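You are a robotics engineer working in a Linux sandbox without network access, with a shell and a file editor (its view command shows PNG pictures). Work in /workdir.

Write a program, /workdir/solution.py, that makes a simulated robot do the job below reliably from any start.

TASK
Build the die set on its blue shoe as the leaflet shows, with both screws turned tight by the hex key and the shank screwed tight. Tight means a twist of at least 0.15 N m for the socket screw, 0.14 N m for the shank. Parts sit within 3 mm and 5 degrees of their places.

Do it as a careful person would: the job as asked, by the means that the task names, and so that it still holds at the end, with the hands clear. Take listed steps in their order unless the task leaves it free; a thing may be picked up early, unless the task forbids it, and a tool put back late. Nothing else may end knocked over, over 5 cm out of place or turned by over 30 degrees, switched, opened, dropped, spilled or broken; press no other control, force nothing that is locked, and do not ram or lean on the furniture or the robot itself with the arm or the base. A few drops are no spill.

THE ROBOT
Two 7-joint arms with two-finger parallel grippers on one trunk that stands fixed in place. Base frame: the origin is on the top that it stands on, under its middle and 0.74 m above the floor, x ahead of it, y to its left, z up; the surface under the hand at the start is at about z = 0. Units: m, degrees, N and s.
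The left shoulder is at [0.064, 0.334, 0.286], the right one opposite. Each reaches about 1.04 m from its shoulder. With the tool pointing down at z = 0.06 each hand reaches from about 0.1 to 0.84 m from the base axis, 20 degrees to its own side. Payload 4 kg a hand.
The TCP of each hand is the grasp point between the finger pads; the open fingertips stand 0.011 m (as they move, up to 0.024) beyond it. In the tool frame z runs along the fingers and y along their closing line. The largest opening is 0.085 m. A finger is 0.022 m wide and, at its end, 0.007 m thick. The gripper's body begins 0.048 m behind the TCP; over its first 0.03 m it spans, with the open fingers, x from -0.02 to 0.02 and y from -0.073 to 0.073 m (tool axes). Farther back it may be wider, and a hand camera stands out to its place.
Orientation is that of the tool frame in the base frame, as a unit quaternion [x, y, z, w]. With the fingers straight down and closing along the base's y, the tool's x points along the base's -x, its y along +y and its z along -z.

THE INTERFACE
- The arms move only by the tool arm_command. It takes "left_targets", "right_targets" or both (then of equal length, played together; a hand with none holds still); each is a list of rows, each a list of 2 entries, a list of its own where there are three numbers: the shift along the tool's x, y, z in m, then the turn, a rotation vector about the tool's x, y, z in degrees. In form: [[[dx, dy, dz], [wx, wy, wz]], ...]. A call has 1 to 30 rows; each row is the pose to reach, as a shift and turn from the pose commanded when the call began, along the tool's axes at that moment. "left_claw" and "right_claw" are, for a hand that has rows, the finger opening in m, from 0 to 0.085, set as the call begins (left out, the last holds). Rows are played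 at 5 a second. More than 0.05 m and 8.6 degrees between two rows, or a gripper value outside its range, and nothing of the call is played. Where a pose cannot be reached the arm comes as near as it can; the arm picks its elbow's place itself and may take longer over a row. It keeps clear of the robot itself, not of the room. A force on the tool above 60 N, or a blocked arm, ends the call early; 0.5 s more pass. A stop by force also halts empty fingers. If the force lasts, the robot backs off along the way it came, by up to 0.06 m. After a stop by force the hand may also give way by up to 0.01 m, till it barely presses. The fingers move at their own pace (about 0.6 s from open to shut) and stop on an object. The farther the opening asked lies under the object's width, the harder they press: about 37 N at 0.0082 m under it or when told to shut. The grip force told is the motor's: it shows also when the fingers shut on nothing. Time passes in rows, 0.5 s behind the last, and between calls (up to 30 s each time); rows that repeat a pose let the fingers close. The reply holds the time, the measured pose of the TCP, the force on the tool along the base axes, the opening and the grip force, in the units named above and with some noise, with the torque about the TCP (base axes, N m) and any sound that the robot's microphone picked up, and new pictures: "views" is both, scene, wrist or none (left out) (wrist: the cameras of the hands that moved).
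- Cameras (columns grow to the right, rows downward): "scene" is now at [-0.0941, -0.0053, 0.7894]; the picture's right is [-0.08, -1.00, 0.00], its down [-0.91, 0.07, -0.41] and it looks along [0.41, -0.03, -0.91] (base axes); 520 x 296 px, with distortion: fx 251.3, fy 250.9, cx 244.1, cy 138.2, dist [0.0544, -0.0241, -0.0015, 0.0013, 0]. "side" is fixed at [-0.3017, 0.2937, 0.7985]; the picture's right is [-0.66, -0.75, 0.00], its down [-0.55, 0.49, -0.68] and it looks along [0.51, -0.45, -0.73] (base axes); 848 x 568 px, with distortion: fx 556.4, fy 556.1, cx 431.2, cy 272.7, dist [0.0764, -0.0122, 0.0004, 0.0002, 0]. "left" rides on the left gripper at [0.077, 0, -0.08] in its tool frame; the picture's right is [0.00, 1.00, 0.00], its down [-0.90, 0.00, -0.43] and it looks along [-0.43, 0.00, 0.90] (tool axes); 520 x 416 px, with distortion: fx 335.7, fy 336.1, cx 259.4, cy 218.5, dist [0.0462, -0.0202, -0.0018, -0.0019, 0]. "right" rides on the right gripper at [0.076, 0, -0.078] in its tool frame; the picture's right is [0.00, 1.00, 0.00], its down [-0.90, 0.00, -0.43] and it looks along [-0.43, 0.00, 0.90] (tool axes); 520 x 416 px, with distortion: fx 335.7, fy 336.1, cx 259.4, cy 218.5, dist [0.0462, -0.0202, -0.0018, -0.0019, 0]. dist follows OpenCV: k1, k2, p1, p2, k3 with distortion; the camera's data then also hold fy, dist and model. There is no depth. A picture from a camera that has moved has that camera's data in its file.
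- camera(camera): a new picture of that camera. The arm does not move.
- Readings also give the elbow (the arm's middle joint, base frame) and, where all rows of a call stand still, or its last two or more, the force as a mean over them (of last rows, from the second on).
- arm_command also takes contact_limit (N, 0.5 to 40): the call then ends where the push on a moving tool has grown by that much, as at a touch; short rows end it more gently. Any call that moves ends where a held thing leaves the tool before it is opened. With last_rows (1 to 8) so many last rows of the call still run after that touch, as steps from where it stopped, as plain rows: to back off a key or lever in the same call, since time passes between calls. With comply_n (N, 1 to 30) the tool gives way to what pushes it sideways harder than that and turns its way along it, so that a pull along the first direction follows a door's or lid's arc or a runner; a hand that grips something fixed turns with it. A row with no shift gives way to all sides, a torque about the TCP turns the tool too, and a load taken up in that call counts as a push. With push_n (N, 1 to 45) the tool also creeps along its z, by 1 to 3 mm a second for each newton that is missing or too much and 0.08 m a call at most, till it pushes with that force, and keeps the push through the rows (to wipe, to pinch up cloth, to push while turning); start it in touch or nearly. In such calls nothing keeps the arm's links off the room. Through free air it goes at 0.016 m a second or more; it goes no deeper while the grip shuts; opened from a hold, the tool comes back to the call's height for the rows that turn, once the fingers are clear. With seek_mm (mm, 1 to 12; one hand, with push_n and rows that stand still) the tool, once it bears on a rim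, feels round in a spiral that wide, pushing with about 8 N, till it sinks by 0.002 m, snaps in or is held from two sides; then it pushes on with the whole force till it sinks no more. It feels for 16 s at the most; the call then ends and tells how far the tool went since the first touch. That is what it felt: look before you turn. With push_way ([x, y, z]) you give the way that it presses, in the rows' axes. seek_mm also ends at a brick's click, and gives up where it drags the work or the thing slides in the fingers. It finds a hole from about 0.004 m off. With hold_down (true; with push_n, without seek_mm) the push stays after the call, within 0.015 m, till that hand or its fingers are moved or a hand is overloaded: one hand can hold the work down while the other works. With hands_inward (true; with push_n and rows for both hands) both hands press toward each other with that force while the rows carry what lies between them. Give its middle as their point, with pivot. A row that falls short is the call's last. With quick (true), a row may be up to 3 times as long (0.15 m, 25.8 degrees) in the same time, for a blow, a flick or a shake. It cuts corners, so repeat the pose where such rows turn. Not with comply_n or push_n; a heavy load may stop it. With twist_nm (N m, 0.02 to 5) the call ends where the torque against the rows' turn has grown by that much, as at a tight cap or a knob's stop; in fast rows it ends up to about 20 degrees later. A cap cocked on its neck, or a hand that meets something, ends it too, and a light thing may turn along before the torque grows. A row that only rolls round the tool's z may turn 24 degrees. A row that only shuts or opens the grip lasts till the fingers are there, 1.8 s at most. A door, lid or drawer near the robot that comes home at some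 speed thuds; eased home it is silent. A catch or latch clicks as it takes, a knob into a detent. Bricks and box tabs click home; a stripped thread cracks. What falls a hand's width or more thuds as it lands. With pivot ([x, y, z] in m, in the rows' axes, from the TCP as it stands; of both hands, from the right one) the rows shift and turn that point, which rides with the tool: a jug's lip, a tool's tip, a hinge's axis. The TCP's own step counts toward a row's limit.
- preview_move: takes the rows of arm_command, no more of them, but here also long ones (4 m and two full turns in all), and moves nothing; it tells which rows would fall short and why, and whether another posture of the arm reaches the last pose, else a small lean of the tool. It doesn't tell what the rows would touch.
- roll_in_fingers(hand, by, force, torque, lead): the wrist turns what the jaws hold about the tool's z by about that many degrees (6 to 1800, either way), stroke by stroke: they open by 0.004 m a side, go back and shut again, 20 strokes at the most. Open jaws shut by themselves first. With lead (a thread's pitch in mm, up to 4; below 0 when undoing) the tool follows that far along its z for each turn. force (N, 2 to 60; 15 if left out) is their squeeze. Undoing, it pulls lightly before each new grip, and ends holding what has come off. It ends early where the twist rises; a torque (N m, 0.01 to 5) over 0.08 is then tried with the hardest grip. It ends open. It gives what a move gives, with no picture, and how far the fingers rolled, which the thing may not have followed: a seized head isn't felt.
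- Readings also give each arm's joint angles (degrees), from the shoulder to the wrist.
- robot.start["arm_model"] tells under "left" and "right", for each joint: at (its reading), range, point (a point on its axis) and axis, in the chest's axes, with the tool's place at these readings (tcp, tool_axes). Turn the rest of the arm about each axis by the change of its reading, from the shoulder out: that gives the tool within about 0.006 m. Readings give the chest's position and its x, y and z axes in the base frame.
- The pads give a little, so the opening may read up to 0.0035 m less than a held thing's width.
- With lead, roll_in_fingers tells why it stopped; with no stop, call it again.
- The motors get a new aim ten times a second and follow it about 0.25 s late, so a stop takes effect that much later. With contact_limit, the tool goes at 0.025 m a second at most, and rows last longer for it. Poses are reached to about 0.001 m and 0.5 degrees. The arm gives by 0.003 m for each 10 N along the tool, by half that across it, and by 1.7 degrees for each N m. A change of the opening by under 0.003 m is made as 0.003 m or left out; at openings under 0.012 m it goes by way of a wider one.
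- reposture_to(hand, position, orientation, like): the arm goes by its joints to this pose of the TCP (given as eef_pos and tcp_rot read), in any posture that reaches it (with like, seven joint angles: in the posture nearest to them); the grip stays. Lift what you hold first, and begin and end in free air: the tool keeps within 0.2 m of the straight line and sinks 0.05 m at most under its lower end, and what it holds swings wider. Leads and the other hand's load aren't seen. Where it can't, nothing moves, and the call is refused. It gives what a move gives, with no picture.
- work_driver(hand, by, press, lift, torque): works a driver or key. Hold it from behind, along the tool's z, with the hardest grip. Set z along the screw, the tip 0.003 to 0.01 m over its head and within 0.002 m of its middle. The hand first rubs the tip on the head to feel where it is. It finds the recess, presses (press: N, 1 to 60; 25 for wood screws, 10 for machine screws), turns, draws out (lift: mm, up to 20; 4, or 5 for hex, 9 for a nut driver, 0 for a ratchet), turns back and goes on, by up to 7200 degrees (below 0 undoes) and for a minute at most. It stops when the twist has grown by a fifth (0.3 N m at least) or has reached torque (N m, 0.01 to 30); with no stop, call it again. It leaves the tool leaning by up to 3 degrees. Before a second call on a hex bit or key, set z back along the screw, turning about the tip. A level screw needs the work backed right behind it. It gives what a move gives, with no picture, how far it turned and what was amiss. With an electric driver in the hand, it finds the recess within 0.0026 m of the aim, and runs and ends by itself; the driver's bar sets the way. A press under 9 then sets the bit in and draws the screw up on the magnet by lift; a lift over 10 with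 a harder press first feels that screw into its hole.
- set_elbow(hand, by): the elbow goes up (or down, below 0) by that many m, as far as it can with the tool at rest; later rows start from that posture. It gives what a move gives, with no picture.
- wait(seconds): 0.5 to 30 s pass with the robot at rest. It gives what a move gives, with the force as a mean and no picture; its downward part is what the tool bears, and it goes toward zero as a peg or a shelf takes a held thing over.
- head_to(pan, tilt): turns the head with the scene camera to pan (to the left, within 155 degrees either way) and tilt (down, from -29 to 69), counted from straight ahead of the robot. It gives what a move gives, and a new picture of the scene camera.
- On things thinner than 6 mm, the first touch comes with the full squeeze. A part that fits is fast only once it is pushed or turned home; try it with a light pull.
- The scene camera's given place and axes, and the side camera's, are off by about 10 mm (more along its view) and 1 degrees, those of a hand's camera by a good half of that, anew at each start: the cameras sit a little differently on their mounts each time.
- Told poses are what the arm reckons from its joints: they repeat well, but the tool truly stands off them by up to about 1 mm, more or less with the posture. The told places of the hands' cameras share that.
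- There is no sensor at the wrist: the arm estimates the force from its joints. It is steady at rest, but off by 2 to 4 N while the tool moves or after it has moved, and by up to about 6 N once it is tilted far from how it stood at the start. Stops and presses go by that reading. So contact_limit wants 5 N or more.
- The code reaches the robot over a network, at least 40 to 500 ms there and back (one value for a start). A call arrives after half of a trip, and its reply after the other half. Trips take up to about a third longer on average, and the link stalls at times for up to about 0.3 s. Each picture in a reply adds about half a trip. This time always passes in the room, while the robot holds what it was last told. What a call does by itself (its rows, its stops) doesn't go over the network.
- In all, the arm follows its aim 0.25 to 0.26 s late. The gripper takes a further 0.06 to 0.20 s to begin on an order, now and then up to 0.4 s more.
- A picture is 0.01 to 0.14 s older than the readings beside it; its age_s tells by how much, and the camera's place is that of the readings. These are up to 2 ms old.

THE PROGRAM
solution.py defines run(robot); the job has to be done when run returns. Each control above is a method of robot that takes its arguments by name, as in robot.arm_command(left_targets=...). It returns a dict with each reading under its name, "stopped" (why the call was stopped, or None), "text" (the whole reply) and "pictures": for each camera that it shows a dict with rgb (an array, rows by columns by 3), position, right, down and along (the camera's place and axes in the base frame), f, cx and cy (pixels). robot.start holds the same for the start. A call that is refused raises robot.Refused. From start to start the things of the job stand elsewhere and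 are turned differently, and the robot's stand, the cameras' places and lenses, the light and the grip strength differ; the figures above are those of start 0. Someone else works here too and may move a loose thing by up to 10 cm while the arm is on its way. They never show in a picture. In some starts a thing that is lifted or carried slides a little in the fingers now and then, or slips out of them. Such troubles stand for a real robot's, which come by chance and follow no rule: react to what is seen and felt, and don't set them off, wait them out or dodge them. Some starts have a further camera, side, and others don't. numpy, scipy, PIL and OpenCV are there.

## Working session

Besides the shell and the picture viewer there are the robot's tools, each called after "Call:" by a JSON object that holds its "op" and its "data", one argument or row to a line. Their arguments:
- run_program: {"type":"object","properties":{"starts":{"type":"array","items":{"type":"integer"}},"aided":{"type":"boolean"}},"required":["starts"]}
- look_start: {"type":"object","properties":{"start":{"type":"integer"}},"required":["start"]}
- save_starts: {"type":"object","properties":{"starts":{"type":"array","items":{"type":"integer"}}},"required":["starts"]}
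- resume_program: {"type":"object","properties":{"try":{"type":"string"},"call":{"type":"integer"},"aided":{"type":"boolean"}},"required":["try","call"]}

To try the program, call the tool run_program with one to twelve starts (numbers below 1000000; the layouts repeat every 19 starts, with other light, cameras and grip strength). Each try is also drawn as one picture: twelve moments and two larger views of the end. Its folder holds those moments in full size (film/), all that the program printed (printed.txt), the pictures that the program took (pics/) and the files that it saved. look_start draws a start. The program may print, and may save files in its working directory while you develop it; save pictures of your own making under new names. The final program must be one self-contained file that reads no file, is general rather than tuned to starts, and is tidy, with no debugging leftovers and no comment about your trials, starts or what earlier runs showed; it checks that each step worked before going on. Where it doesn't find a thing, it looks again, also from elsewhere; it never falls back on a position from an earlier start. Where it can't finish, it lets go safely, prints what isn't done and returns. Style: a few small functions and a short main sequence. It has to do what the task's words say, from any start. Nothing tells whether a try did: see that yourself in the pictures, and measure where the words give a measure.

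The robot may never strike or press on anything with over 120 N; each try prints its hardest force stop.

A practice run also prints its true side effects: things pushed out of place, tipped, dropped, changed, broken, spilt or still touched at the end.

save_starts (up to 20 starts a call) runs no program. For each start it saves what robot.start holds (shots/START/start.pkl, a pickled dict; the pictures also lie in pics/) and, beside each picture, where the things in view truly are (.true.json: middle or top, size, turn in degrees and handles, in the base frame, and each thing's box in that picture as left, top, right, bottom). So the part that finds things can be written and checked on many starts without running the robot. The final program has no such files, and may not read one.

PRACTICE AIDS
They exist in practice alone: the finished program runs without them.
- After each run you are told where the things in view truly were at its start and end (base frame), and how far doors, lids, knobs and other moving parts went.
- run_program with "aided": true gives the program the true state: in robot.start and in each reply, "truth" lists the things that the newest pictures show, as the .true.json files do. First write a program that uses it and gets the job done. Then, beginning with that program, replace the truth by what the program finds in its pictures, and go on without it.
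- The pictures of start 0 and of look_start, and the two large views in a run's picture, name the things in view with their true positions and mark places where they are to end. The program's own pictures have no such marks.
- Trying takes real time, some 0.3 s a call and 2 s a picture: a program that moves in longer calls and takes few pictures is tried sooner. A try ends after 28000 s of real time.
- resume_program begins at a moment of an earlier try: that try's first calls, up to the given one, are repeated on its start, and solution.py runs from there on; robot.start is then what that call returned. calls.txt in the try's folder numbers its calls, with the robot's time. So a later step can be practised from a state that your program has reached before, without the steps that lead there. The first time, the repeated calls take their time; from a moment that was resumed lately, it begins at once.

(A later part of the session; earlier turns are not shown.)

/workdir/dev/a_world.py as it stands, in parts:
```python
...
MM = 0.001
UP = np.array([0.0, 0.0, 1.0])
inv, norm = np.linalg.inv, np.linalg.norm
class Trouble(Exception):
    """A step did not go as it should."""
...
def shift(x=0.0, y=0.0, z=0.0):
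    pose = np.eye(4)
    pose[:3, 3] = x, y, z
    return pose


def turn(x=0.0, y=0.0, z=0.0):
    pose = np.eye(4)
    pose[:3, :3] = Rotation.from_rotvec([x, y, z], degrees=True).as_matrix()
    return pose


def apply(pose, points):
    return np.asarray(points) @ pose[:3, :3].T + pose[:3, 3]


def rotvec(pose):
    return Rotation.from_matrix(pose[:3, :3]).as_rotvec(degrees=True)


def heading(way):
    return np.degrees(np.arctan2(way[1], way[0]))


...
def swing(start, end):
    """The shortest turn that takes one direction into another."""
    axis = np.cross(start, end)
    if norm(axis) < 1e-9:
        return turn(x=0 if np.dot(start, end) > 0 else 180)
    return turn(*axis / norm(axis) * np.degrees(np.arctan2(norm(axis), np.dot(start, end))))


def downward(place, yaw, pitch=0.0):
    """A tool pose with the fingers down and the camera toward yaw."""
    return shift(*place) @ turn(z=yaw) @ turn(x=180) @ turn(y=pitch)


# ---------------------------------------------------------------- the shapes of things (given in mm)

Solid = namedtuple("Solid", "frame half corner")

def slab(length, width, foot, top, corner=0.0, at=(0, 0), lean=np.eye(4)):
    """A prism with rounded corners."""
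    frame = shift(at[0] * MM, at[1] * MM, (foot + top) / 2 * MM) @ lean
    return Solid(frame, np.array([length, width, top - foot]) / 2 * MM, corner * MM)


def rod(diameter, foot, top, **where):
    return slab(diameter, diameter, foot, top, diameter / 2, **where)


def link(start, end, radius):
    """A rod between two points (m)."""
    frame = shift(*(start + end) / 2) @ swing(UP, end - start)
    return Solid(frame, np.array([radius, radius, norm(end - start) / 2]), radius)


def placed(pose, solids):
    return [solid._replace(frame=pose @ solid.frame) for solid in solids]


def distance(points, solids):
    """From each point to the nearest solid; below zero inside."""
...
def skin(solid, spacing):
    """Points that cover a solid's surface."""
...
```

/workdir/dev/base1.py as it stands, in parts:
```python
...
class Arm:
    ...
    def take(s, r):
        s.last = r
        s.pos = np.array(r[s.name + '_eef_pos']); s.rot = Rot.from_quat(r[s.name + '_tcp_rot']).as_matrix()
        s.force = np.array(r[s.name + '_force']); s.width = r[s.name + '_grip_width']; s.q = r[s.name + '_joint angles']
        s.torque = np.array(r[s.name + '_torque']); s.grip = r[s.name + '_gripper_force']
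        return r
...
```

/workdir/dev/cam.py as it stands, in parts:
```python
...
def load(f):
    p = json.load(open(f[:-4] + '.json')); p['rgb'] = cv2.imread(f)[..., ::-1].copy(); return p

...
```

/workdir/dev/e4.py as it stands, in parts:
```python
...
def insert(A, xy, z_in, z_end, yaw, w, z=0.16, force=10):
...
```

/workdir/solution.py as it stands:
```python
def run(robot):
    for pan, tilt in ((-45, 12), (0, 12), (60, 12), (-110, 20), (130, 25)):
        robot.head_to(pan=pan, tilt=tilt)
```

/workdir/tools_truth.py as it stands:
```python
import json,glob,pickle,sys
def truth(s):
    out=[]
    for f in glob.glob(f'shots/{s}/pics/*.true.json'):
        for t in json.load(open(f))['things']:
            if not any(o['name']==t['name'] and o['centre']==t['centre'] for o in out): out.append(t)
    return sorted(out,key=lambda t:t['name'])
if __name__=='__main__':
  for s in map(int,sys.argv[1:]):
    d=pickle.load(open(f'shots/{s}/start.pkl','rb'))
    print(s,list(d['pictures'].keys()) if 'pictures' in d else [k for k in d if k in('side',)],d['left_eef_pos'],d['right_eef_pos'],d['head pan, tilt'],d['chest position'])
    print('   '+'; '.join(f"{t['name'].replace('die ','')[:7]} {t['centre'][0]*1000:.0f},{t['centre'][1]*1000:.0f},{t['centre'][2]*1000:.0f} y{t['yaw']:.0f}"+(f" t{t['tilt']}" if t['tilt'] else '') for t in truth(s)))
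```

View /workdir/v/m.png

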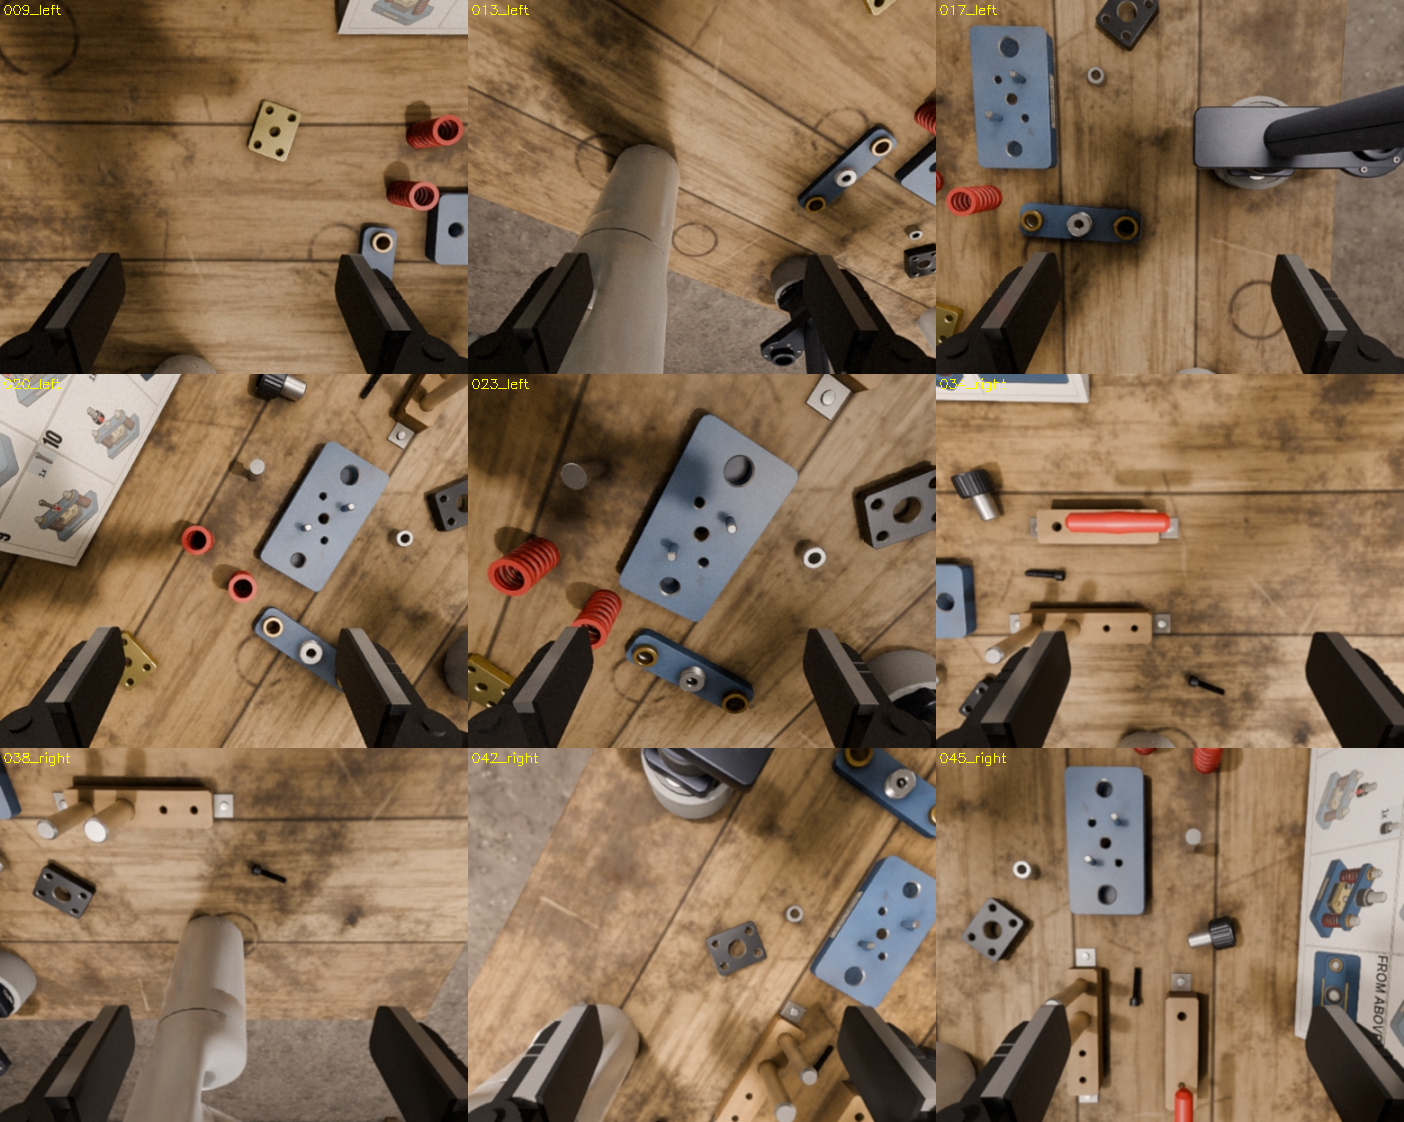

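```bash
cd /workdir; cat > dev/b_arm.py <<'EOF'
# ---------------------------------------------------------------- the arms

OPEN = 0.085
STILL = [[0, 0, 0], [0, 0, 0]]
HAND_BODY = [slab(40, 140, -78, -46, 8), rod(80, -140, -70), slab(22, 42, -125, -58, at=(-47, 0)),
             slab(62, 100, -175, -65, 8, at=(72, 0)), rod(90, -310, -140)]
BODY_POINTS = np.concatenate([skin(solid, 0.022) for solid in HAND_BODY[:4]] + [skin(HAND_BODY[4], 0.045)])


def fingertip(opening):
    """How far the fingertips stand beyond the TCP."""
    return np.interp(opening, [0, 0.016, 0.035, 0.048, 0.06, 0.07, OPEN],
                     [0.024, 0.0244, 0.0232, 0.0214, 0.019, 0.0164, 0.011])


def finger_solids(opening):
    tip, gap = fingertip(opening) / MM, opening / 2 / MM
    return [slab(width, thick, tip - back, tip - front, at=(0, side * (gap + thick / 2))) for side in (-1, 1)
            for width, thick, front, back in ((22, 8, 0, 20), (22, 16, 20, 32), (38, 28, 32, 56))]


def outline(opening, load=()):
    """Points on the fingers and on what they carry, in the tool's frame."""
    return np.concatenate([skin(solid, 0.011) for solid in finger_solids(opening) + list(load)])


class Arm:
    def __init__(self, robot, name):
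        self.robot, self.name = robot, name
        self.side = 1 if name == "left" else -1
        model = robot.start["arm_model"][name]
        points = np.array(model["point"]) + robot.start["chest position"]
        self.shoulder = np.array([*points[0, :2], points[1, 2]])
        self.upper, self.fore = norm(points[3] - points[1]), norm(points[5] - points[3])
        self.hand = norm(np.array(model["tcp"]) - model["point"][5])
        self.base = link(self.shoulder * [1, 1, 0], self.shoulder + UP * 0.06, 0.058)
        self.mount = np.zeros(6)
        self.load = self.grip = None
        self.read(robot.start)
        self.home = self.pose

    def read(self, reply):
        self.pose = shift(*reply[f"{self.name}_eef_pos"])
        self.pose[:3, :3] = Rotation.from_quat(reply[f"{self.name}_tcp_rot"]).as_matrix()
        self.opening = reply[f"{self.name}_grip_width"]
        self.force = np.array(reply[f"{self.name}_force"])
        self.elbow = np.array(reply[f"{self.name}_elbow"])
        return reply

    def wrist(self, pose):
        return pose[:3, 3] - self.hand * pose[:3, 2]

    def posture(self, pose):
        """The lean, bend, roll, nod and spin of the joints for a tool pose with the elbow up, and the elbow's place."""
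        way = self.wrist(pose) - self.shoulder
        bend = np.arccos(np.clip((way @ way - self.upper ** 2 - self.fore ** 2) / (2 * self.upper * self.fore), -1, 1))
        lean = np.arctan2(norm(way[:2]), way[2])
        lean -= np.arctan2(self.fore * np.sin(bend), self.upper + self.fore * np.cos(bend))
        upper_arm = turn(z=heading(way)) @ turn(y=np.degrees(lean))
        rest = (upper_arm @ turn(y=np.degrees(bend)))[:3, :3].T @ pose[:3, :3]
        angles = (np.degrees(lean), np.degrees(bend), heading(rest[:, 2]),
                  np.degrees(np.arccos(np.clip(rest[2, 2], -1, 1))), heading([rest[2, 0], -rest[2, 1]]))
        return angles, self.shoulder + upper_arm[:3, 2] * self.upper

    def slack(self, pose):
        """How many degrees the posture for a pose keeps from the nearest limit or stretched joint."""
        lean, bend, roll, nod, spin = self.posture(pose)[0]
        return min(lean + 2, bend - 15, 143 - bend, 120 - abs(roll), nod - 10, 113 - nod, 168 - abs(spin))

    def solids(self, pose, elbow):
        return ([self.base, link(self.shoulder, elbow, 0.058), link(elbow, self.wrist(pose), 0.055)]
                + placed(pose, HAND_BODY + finger_solids(self.opening)))

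    def clearance(self, poses, points, solids):
        """The least room between the solids and this arm at any of the poses; points are those of outline()."""
        poses = np.array(poses)
        places, axes = poses[:, None, :3, 3], poses[:, :3, :3].transpose(0, 2, 1)
        spine = places + np.outer([0.04, -0.04, -0.12, -0.2, -0.28], UP) @ axes
        joints = np.array([[self.wrist(pose), self.posture(pose)[1], self.shoulder] for pose in poses])
        limbs = np.linspace(joints[:, :2], joints[:, 1:], 8)
        tips, body = places + points @ axes, places + BODY_POINTS @ axes
        room = min(body[..., 2].min() - 0.004, distance(limbs, solids).min() - 0.06)
        for solid in solids + [self.base]:
            near = distance(spine, [solid]).min(1) < 0.15
            if near.any():
                room = min(room, distance(tips[near], [solid]).min(), distance(body[near], [solid]).min() - 0.004)
        return room

    def polar(self, pose):
        """A tool pose as the wrist's bearing and reach from the shoulder, the height, the tilt and the spin."""
        way = self.wrist(pose) - self.shoulder
        own = turn(z=-heading(way)) @ pose
        tilt = swing(-UP, own[:3, 2])
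        return np.array([heading(way), norm(way[:2]), pose[2, 3], *rotvec(tilt)[:2], heading((tilt.T @ own)[:, 0])])

    def unpolar(self, bearing, reach, height, tilt_x=0.0, tilt_y=0.0, spin=0.0):
        pose = turn(z=bearing) @ turn(tilt_x, tilt_y) @ downward((0, 0, 0), spin)
        place = self.shoulder + apply(turn(z=bearing), [reach, 0, 0]) + self.hand * pose[:3, 2]
        return shift(place[0], place[1], height) @ pose

    def arc(self, start, end):
        """Poses that lead round the shoulder from one pose to another, a row apart."""
        first, last = self.polar(start), self.polar(end)
        probe = [self.unpolar(*state) for state in np.linspace(first, last, 7)]
        steps = [inv(a) @ b for a, b in zip(probe, probe[1:])]
        count = int(6 * max(max(norm(step[:3, 3]) / 0.046, norm(rotvec(step)) / 8) for step in steps)) + 1
        return [self.unpolar(*state) for state in np.linspace(first, last, count + 1)[1:]]

    def route(self, start, goal, points, solids):
        """The lowest clear way up from the start, across and down to the goal; None if there is none."""
        for floor in (0.04, 0.07, 0.1, 0.135, 0.17, 0.22, 0.29):
            first, last = [shift(z=max(floor - apply(pose, points)[:, 2].min(), 0)) @ pose for pose in (start, goal)]
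            across = [first] + self.arc(first, last)
            if min(map(self.slack, across[1:])) < 0:
                continue
            halves = [line(a, b, 0.03)[0] for a, b in zip(across, across[1:])]
            margin = np.clip(self.clearance([start, goal], points, solids) - 0.002, 0.008, 0.016)
            if self.clearance(across[1:] + halves, points, solids) < margin:
                continue
            if self.clearance(line(start, first, 0.015) + line(last, goal, 0.015), points, solids) > 0.001:
                return line(start, first) + across[1:] + line(last, goal)
        return None

    def rows(self, poses):
        rows, last = [], np.zeros(3)
        for pose in poses:
            step = inv(self.pose) @ pose
            angle = rotvec(step)
            last = min(angle, angle * (1 - 360 / max(norm(angle), 1e-9)), key=lambda a: norm(a - last))
            rows.append([step[:3, 3].tolist(), last.tolist()])
        return rows

    def can_follow(self, poses):
        rows = self.rows(poses[::-int(np.ceil(len(poses) / 30))][::-1])
        return "fall short" not in self.robot.preview_move(**{f"{self.name}_targets": rows})["text"]

    def command(self, rows, opening=None, **options):
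        if opening is not None:
            options[f"{self.name}_claw"] = float(np.clip(opening, 0, OPEN))
        return self.read(self.robot.arm_command(**{f"{self.name}_targets": rows}, **options))

    def follow(self, poses, opening=None):
        for first in range(0, len(poses), 30):
            chunk = poses[first:first + 30]
            stopped = self.command(self.rows(chunk), opening)["stopped"]
            miss = inv(self.pose) @ chunk[-1]
            if stopped or norm(miss[:3, 3]) > 0.004 or norm(rotvec(miss)) > 2:
                raise Trouble(f"the {self.name} arm did not get there ({stopped or 'out of reach'})")

    def move(self, goal, opening=None, step=0.04):
        self.follow(line(self.pose, goal, step), opening)

    def feel(self, goal, force, step=0.005):
        """Goes straight to the goal, or till it meets that force; tells whether it did."""
        return bool(self.command(self.rows(line(self.pose, goal, step)), contact_limit=force)["stopped"])

    def fingers(self, opening):
        self.command([STILL], opening)

    def raise_elbow(self):
        """Brings the elbow back up to where the plans expect it."""
        elbow = self.posture(self.pose)[1]
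        if norm(elbow - self.elbow) > 0.05:
            self.read(self.robot.set_elbow(hand=self.name, by=elbow[2] - self.elbow[2] + 0.02))
EOF
python3 - <<'EOF'
s=open('/workdir/dev/a_world.py').read()
s=s.replace('''def turn(x=0.0, y=0.0, z=0.0):
    pose = np.eye(4)
    pose[:3, :3] = Rotation.from_rotvec([x, y, z], degrees=True).as_matrix()
    return pose
''','''def turn(x=0.0, y=0.0, z=0.0):
    pose = np.eye(4)
    pose[:3, :3] = cv2.Rodrigues(np.radians([x, y, z]))[0]
    return pose
''')
s=s.replace('''

# ---------------------------------------------------------------- the shapes''','''

def line(start, goal, step=0.04):
    """Poses along the straight line to the goal."""
    way, angle = goal[:3, 3] - start[:3, 3], rotvec(inv(start) @ goal)
    count = min(int(max(norm(way) / step, norm(angle) / 8)) + 1, 30)
    return [shift(*way * k / count) @ start @ turn(*angle * k / count) for k in range(1, count + 1)]


# ---------------------------------------------------------------- the shapes''')
open('/workdir/dev/a_world.py','w').write(s)
EOF
cat > dev/e6.py <<'EOF'

import pickle, time
np.set_printoptions(precision=3, suppress=True, linewidth=200)
def P(*a): print(*a, file=open('log.txt', 'a'))
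HEAD_POST = [rod(110, 0, 70), slab(170, 76, 60, 105, 10, at=(-20, 0)),
             link(np.array([0.03, 0, 0.1]), np.array([-0.09, 0, 0.8]), 0.028)]
def viewpoints(arm, target, away):
    found = []
    for yaw in range(0, 360, 20):
        for pitch in (20, 8, -4, -16):
            pose = downward((0, 0, 0), yaw, pitch)
            sight = (pose @ turn(y=-19))[:3, 2]
            pose = shift(*target - sight * away - apply(pose, [0.077, 0, -0.08])) @ pose
            if arm.slack(pose) > 4:
                spin = arm.polar(pose)[5]
                found.append(((20 - pitch) * 2.5 + abs(spin - arm.polar(arm.pose)[5]) * 0.3 + abs(spin) * 0.2, pose))
    return [pose for _, pose in sorted(found, key=lambda f: f[0])]
def run(robot):
    L, R = arms = [Arm(robot, n) for n in ('left', 'right')]
    T = {t['name']: t for t in robot.start['truth']}
    c = T['thin pillar']['centre']; yaw = T['thin pillar']['yaw']
    S = shift(c[0], c[1], 0) @ turn(z=yaw) @ shift(-0.159, 0.03, 0)
    fixed = HEAD_POST + placed(S, [slab(3000, 100, 0, 2000, at=(0, 520)), slab(3000, 200, 725, 1000, at=(0, 380)),
                                   slab(640, 200, 0, 265, at=(0, 330)), slab(1000, 440, 0, 125, at=(0, -40))])
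    pts = outline(OPEN)
    for A in sorted(arms, key=lambda a: -abs(a.pose[1, 3])):
        B = L if A is R else R
        A.move(shift(z=0.32 - A.pose[2, 3]) @ A.pose)
        e0 = A.elbow; A.raise_elbow(); P('elbow', e0, A.elbow, A.posture(A.pose)[1])
        for b in (70, 45, 20, 0, -10, -20):
            A.home = A.unpolar(b * A.side, 0.38, 0.32)
            way = A.route(A.pose, A.home, pts, fixed)
            if way and A.can_follow(way): break
        A.follow(way); A.raise_elbow(); P(A.name, b, A.elbow, A.posture(A.pose))
    log = [('scene', 'scene', robot.camera(camera='scene')['pictures']['scene'], None)]
    for A, B in ((L, R), (R, L)):
        obst = fixed + B.solids(B.pose, B.elbow)
        for lat, dep in ((0.33, 0.08), (0.31, -0.14), (0.09, -0.15), (0.09, 0.08)):
            t0 = time.time()
            for p in viewpoints(A, apply(S, [-lat * A.side, dep, 0]), 0.36)[:25]:
                way = A.route(A.pose, p, pts, obst)
                if way and A.can_follow(way):
                    t1 = time.time(); A.follow(way); P(A.name, lat, dep, A.polar(p), round(t1 - t0, 1), A.elbow - A.posture(A.pose)[1]); A.raise_elbow()
                    log.append((A.name, 'survey', robot.camera(camera=A.name)['pictures'][A.name], A.pose)); break
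            else: P('none', lat, dep)
        y0 = heading(S[:3, 3] - A.shoulder)
        for spin, z, pitch in ((-95, 0.16, 0), (0, 0.18, 0), (95, 0.16, -12)):
            p = downward((S[0, 3], S[1, 3], z), y0 + spin, pitch)
            way = A.route(A.pose, p, pts, obst)
            if not way: P('no spin', spin); continue
            A.follow(way); log.append((A.name, 'spin', robot.camera(camera=A.name)['pictures'][A.name], A.pose))
        A.follow(A.route(A.pose, A.home, pts, obst)); P(A.elbow - A.posture(A.pose)[1])
        pickle.dump(log, open('log.pkl', 'wb'))
EOF
cat dev/a_world.py dev/b_arm.py dev/e6.py > solution.py
cat > dev/fake.py <<'EOF'
"""kinematic stand-in for the robot, to catch programming errors offline"""
import pickle, numpy as np, copy, sys
from scipy.spatial.transform import Rotation as Rot
sys.path.insert(0,'/workdir')
import tools_truth, os
class Fake:
    class Refused(Exception): pass
    def __init__(s, n):
        s.start=pickle.load(open(f'/workdir/shots/{n}/start.pkl','rb'))
        cwd=os.getcwd(); os.chdir('/workdir'); s.start['truth']=tools_truth.truth(n); os.chdir(cwd)
        s.r=copy.copy(s.start); s.r['stopped']=None; s.n=0; s.elbow=None
    def arm_command(s, **k):
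        for h in ('left','right'):
            if f'{h}_targets' in k:
                rows=np.array(k[f'{h}_targets']); s.n+=len(rows)
                p=np.vstack([np.zeros((1,3)),rows[:,0]]); R=Rot.from_rotvec(np.vstack([np.zeros((1,3)),rows[:,1]]),degrees=True)
                assert np.linalg.norm(np.diff(p,axis=0),axis=1).max()<=0.05, np.linalg.norm(np.diff(p,axis=0),axis=1)
                assert np.degrees((R[:-1].inv()*R[1:]).magnitude()).max()<=8.6
                R0=Rot.from_quat(s.r[f'{h}_tcp_rot'])
                s.r[f'{h}_eef_pos']=np.array(s.r[f'{h}_eef_pos'])+R0.apply(rows[-1,0]); s.r[f'{h}_tcp_rot']=(R0*R[-1]).as_quat()
                if f'{h}_claw' in k: s.r[f'{h}_grip_width']=k[f'{h}_claw']
                if s.elbow: s.r[f'{h}_elbow']=s.elbow(h,s.r)
        return dict(s.r)
    def set_elbow(s, **k): return dict(s.r)
    def preview_move(s, **k): return {'text':'ok'}
    def camera(s, camera): return {'pictures':s.start['pictures']}
EOF
mkdir -p /tmp/w; cd /tmp/w; rm -f log.txt; time python3 - <<'EOF'
import sys; sys.path[:0]=['/workdir','/workdir/dev']
import solution as S, fake
for n in (0,1,8):
    f=fake.Fake(n); arms={h:S.Arm(f,h) for h in('left','right')}
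    def el(h,r): arms[h].read(r); return arms[h].posture(arms[h].pose)[1]
    f.elbow=el; S.P('---',n); S.run(f); S.P('rows',f.n)
EOF
cat log.txt
```

```text
--- 0
elbow [ 0.156 -0.369  0.694] [ 0.156 -0.369  0.694] [ 0.156 -0.369  0.694]
right 70 [ 0.085 -0.399  0.7  ] ((np.float64(10.072108669967125), np.float64(92.90997829678255), np.float64(-7.200758184992014e-15), np.float64(77.01791303325032), np.float64(3.16894198239347e-14)), array([ 0.085, -0.399,  0.7  ]))
elbow [0.163 0.22  0.679] [0.163 0.22  0.679] [0.163 0.22  0.679]
left 70 [0.085 0.399 0.7  ] ((np.float64(10.07672528707696), np.float64(92.90276222643313), np.float64(-7.200682878128336e-15), np.float64(77.02051248648992), np.float64(-5.13461786919051e-15)), array([0.085, 0.399, 0.7  ]))
left 0.33 0.08 [-55.151   0.306   0.258  19.919   1.796  95.151] 0.0 [0. 0. 0.]
left 0.31 -0.14 [-90.668   0.306   0.258   9.797  17.436 150.668] 0.0 [0. 0. 0.]
left 0.09 -0.15 [-83.908   0.426   0.263   4.713   6.465 143.908] 0.4 [0. 0. 0.]
left 0.09 0.08 [-63.82    0.607   0.258  11.806  16.143 143.82 ] 0.0 [0. 0. 0.]
[0. 0. 0.]
right 0.33 0.08 [-55.151   0.306   0.258  19.919   1.796  95.151] 0.0 [0. 0. 0.]
right 0.31 -0.14 [-80.481   0.289   0.258   6.682  18.851 160.481] 0.0 [0. 0. 0.]
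right 0.09 -0.15 [83.745  0.285  0.239 -4.479 15.36  16.255] 0.0 [0. 0. 0.]
right 0.09 0.08 [-11.325   0.329   0.258  18.631   7.273 111.325] 0.0 [0. 0. 0.]
[0. 0. 0.]
rows 314
--- 1
elbow [0.125 0.33  0.701] [0.125 0.33  0.701] [0.125 0.33  0.701]
left 70 [0.085 0.399 0.7  ] ((np.float64(10.068416448276995), np.float64(92.90496644307025), np.float64(-7.200506090037596e-15), np.float64(77.02661710865276), np.float64(3.3627718888761195e-14)), array([0.085, 0.399, 0.7  ]))
elbow [ 0.207 -0.22   0.664] [ 0.207 -0.22   0.664] [ 0.207 -0.22   0.664]
right -20 [ 0.129 -0.305  0.7  ] ((np.float64(10.070717533502936), np.float64(92.88451414317198), np.float64(-7.200606122830042e-15), np.float64(77.04476832332509), np.float64(-3.979887665778093e-15)), array([ 0.129, -0.305,  0.7  ]))
left 0.33 0.08 [ -8.455   0.315   0.258  -4.003 -19.595 -11.545] 0.0 [0. 0. 0.]
left 0.31 -0.14 [  36.749    0.328    0.258  -17.86     9.002 -116.749] 0.0 [0. 0. 0.]
left 0.09 -0.15 [ -20.653    0.304    0.258   -7.054   18.715 -159.347] 0.0 [0. 0. 0.]
left 0.09 0.08 [ -31.116    0.522    0.258  -10.336   17.122 -148.884] 0.0 [0. 0. 0.]
[0. 0. 0.]
right 0.33 0.08 [84.635  0.287  0.239  1.293 15.948 -4.635] 0.1 [0. 0. 0.]
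none 0.31 -0.14
none 0.09 -0.15
right 0.09 0.08 [  87.303    0.317    0.258  -19.095    5.949 -107.303] 0.0 [0. 0. 0.]
[0. 0. 0.]
rows 230
--- 8
elbow [0.137 0.357 0.699] [0.137 0.357 0.699] [0.137 0.357 0.699]
left 70 [0.085 0.399 0.7  ] ((np.float64(10.076653316020396), np.float64(92.91280654584774), np.float64(-7.20097186897048e-15), np.float64(77.01054013813186), np.float64(3.726351862613667e-14)), array([0.085, 0.399, 0.7  ]))
elbow [ 0.166 -0.214  0.676] [ 0.166 -0.214  0.676] [ 0.166 -0.214  0.676]
right 70 [ 0.085 -0.399  0.7  ] ((np.float64(10.056975099053302), np.float64(92.91892616248703), np.float64(-7.200579010352544e-15), np.float64(77.02409873845967), np.float64(-2.4268526795150622e-15)), array([ 0.085, -0.399,  0.7  ]))
left 0.33 0.08 [15.713  0.32   0.263  0.598 -7.978  4.287] 0.0 [0. 0. 0.]
left 0.31 -0.14 [36.841  0.343  0.239 -0.882 15.976  3.159] 0.0 [0. 0. 0.]
left 0.09 -0.15 [-73.44    0.307   0.258   8.943  17.889 153.44 ] 0.0 [0. 0. 0.]
left 0.09 0.08 [-33.093   0.505   0.258   9.051  17.835 153.093] 0.0 [0. 0. 0.]
[0. 0. 0.]
right 0.33 0.08 [15.713  0.32   0.263  0.598 -7.978  4.287] 0.0 [0. 0. 0.]
right 0.31 -0.14 [  70.447    0.292    0.258   -9.865   17.398 -150.447] 0.0 [0. 0. 0.]
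right 0.09 -0.15 [  85.637    0.478    0.258  -11.289   16.509 -145.637] 0.0 [0. 0. 0.]
right 0.09 0.08 [  57.306    0.588    0.258  -13.562   14.7   -137.306] 0.0 [0. 0. 0.]
[0. 0. 0.]
rows 289
real	0m6.085s
user	0m6.141s
sys	0m0.060s
```

```bash
cd /workdir; python3 - <<'EOF'
s=open('dev/e6.py').read()
a=s.index("        for lat, dep in"); b=s.index("        y0 = heading")
s=s[:a]+'''        rings = [(0.32, 0.27, 0), (0.36, 0.26, -20)]
        for bearing in (40, 5, -30, -60, -85):
            rings.reverse()
            for reach, height, tilt in rings:
                p = A.unpolar(bearing * A.side, reach, height, 0, tilt)
                way = A.route(A.pose, p, pts, obst)
                if way and A.can_follow(way):
                    A.follow(way); P(A.name, bearing, reach, A.elbow - A.posture(A.pose)[1]); A.raise_elbow()
                    r = robot.camera(camera=A.name); truth += r.get('truth', [])
                    log.append((A.name, 'survey', r['pictures'][A.name], A.pose, [(a.pose, a.elbow) for a in arms]))
                else: P('none', A.name, bearing, reach)
'''+s[b:]
s=s.replace("['pictures'][A.name], A.pose))","['pictures'][A.name], A.pose, [(a.pose, a.elbow) for a in arms]))")
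s=s.replace("['scene'], None)]","['scene'], None, [(a.pose, a.elbow) for a in arms])]; truth = list(robot.start['truth'])")
s=s.replace("pickle.dump(log,","pickle.dump((log, truth, robot.start),")
s=s.replace("slab(640, 200, 0, 265, at=(0, 330))","slab(640, 200, 0, 130, at=(0, 300)), slab(640, 200, 0, 265, at=(0, 385))")
s=s.replace("((-95, 0.16, 0), (0, 0.18, 0), (95, 0.16, -12))","((95 * A.side, 0.17, -12), (0, 0.18, 0), (-95 * A.side, 0.16, 0))")
open('dev/e6.py','w').write(s)
EOF
cat dev/a_world.py dev/b_arm.py dev/e6.py > solution.py
cd /tmp/w; rm -f log.txt; time python3 - <<'EOF'
import sys; sys.path[:0]=['/workdir','/workdir/dev']
import solution as S, fake
for n in range(19):
    f=fake.Fake(n); arms={h:S.Arm(f,h) for h in('left','right')}
    def el(h,r): arms[h].read(r); return arms[h].posture(arms[h].pose)[1]
    f.elbow=el; S.P('---',n); S.run(f); S.P('rows',f.n)
EOF
grep -E "none|no spin|rows|---" log.txt | tr '\n' ';'
```

```text
--- 0;none left -85 0.32;none right -85 0.32;rows 330;--- 1;none left -85 0.32;none right 40 0.36;none right 40 0.32;none right 5 0.32;none right 5 0.36;none right -30 0.36;none right -30 0.32;none right -85 0.32;rows 266;--- 2;none left -85 0.32;none right -85 0.32;rows 329;--- 3;none left -85 0.32;none right -85 0.32;rows 327;--- 4;Traceback (most recent call last):
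  File "<stdin>", line 6, in <module>
  File "/workdir/solution.py", line 369, in run
    A.follow(way); A.raise_elbow(); P(A.name, b, A.elbow, A.posture(A.pose))
    ~~~~~~~~^^^^^
  File "/workdir/solution.py", line 314, in follow
    for first in range(0, len(poses), 30):
                          ~~~^^^^^^^
TypeError: object of type 'NoneType' has no len()

real	0m3.070s
user	0m3.154s
sys	0m0.072s
```

```bash
cd /workdir; python3 - <<'EOF'
import pickle, numpy as np
for n in (0,4,7):
    d=pickle.load(open(f'shots/{n}/start.pkl','rb'))
    for h in('left','right'):
        m=d['arm_model'][h]; print(n,h,m['at'][6],np.round(m['axis'][6],2),np.round(m['tool_axes'],2).tolist(), d[h+'_joint angles'])
s=open('dev/e6.py').read()
s=s.replace("A.move(shift(z=0.32 - A.pose[2, 3]) @ A.pose)\n","""m = robot.start['arm_model'][A.name]
        A.move(shift(z=0.32 - A.pose[2, 3]) @ A.pose @ turn(z=0.6 * m['at'][6] * m['axis'][6][2]))
""")
open('dev/e6.py','w').write(s)
EOF
cat dev/a_world.py dev/b_arm.py dev/e6.py > solution.py
cd /tmp/w; rm -f log.txt; time python3 - <<'EOF'
import sys; sys.path[:0]=['/workdir','/workdir/dev']
import solution as S, fake
for n in range(19):
    f=fake.Fake(n); arms={h:S.Arm(f,h) for h in('left','right')}
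    def el(h,r): arms[h].read(r); return arms[h].posture(arms[h].pose)[1]
    f.elbow=el; S.P('---',n); S.run(f); S.P('rows',f.n)
EOF
grep -E "none|no spin|rows|---" log.txt | tr '\n' ';' | sed 's/none//g'
```

```text
0 left 130.7 [ 0.  0. -1.] [[-1.0, -0.0, 0.0], [-0.0, 1.0, 0.0], [0.0, 0.0, -1.0]] [41.8, 23.0, -7.2, 84.7, 3.0, 72.5, 130.7]
0 right -143.49 [0. 0. 1.] [[-1.0, -0.0, 0.0], [-0.0, 1.0, -0.0], [-0.0, -0.0, -1.0]] [13.0, 17.9, 47.6, 91.8, -13.5, 76.3, -143.5]
4 left 136.61 [-0. -0. -1.] [[-1.0, 0.0, 0.0], [0.0, 1.0, -0.0], [-0.0, -0.0, -1.0]] [0.3, 23.4, -42.6, 83.2, 15.8, 79.6, 136.6]
4 right 132.75 [-0.  0.  1.] [[-1.0, -0.0, -0.0], [-0.0, 1.0, -0.0], [0.0, -0.0, -1.0]] [-48.4, 42.1, -90.6, 97.8, 42.5, 84.6, 132.8]
7 left 139.64 [ 0.  0. -1.] [[-1.0, -0.0, 0.0], [-0.0, 1.0, 0.0], [0.0, 0.0, -1.0]] [34.0, 44.6, -9.4, 42.4, 6.6, 93.4, 139.6]
7 right -138.08 [-0.  0.  1.] [[-1.0, 0.0, -0.0], [0.0, 1.0, -0.0], [0.0, -0.0, -1.0]] [-4.4, 27.0, 36.7, 81.9, -16.2, 76.4, -138.1]
--- 0; left -85 0.32; right -85 0.32;rows 332;--- 1; left -85 0.32; right 40 0.36; right 40 0.32; right 5 0.32; right 5 0.36; right -30 0.36; right -30 0.32; right -85 0.32;rows 270;--- 2; left -85 0.32; right -85 0.32;rows 333;--- 3; left -85 0.32; right -85 0.32;rows 333;--- 4; left -85 0.32; right -85 0.32;rows 345;--- 5; left -85 0.32; right -85 0.32;rows 344;--- 6; left -85 0.32; right -85 0.32;rows 345;--- 7; left -85 0.32; right -85 0.32;rows 333;--- 8; left -85 0.32; right -85 0.32;rows 330;--- 9; left -85 0.32; right -85 0.32;rows 332;--- 10; left -85 0.32; right -85 0.32;rows 342;--- 11; left -85 0.32; right -85 0.32;rows 343;--- 12; left -85 0.32; right -85 0.32;rows 342;--- 13; left -85 0.32; right -85 0.32;rows 343;--- 14; left -85 0.32; right -85 0.32;rows 331;--- 15; left -85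 0.32; right -85 0.32;rows 335;--- 16; left -85 0.32; right -85 0.32;rows 345;--- 17; left -85 0.32; right -85 0.32;rows 345;--- 18; left -85 0.32; right -85 0.32;rows 344;
real	0m8.707s
user	0m8.686s
sys	0m0.140s
```

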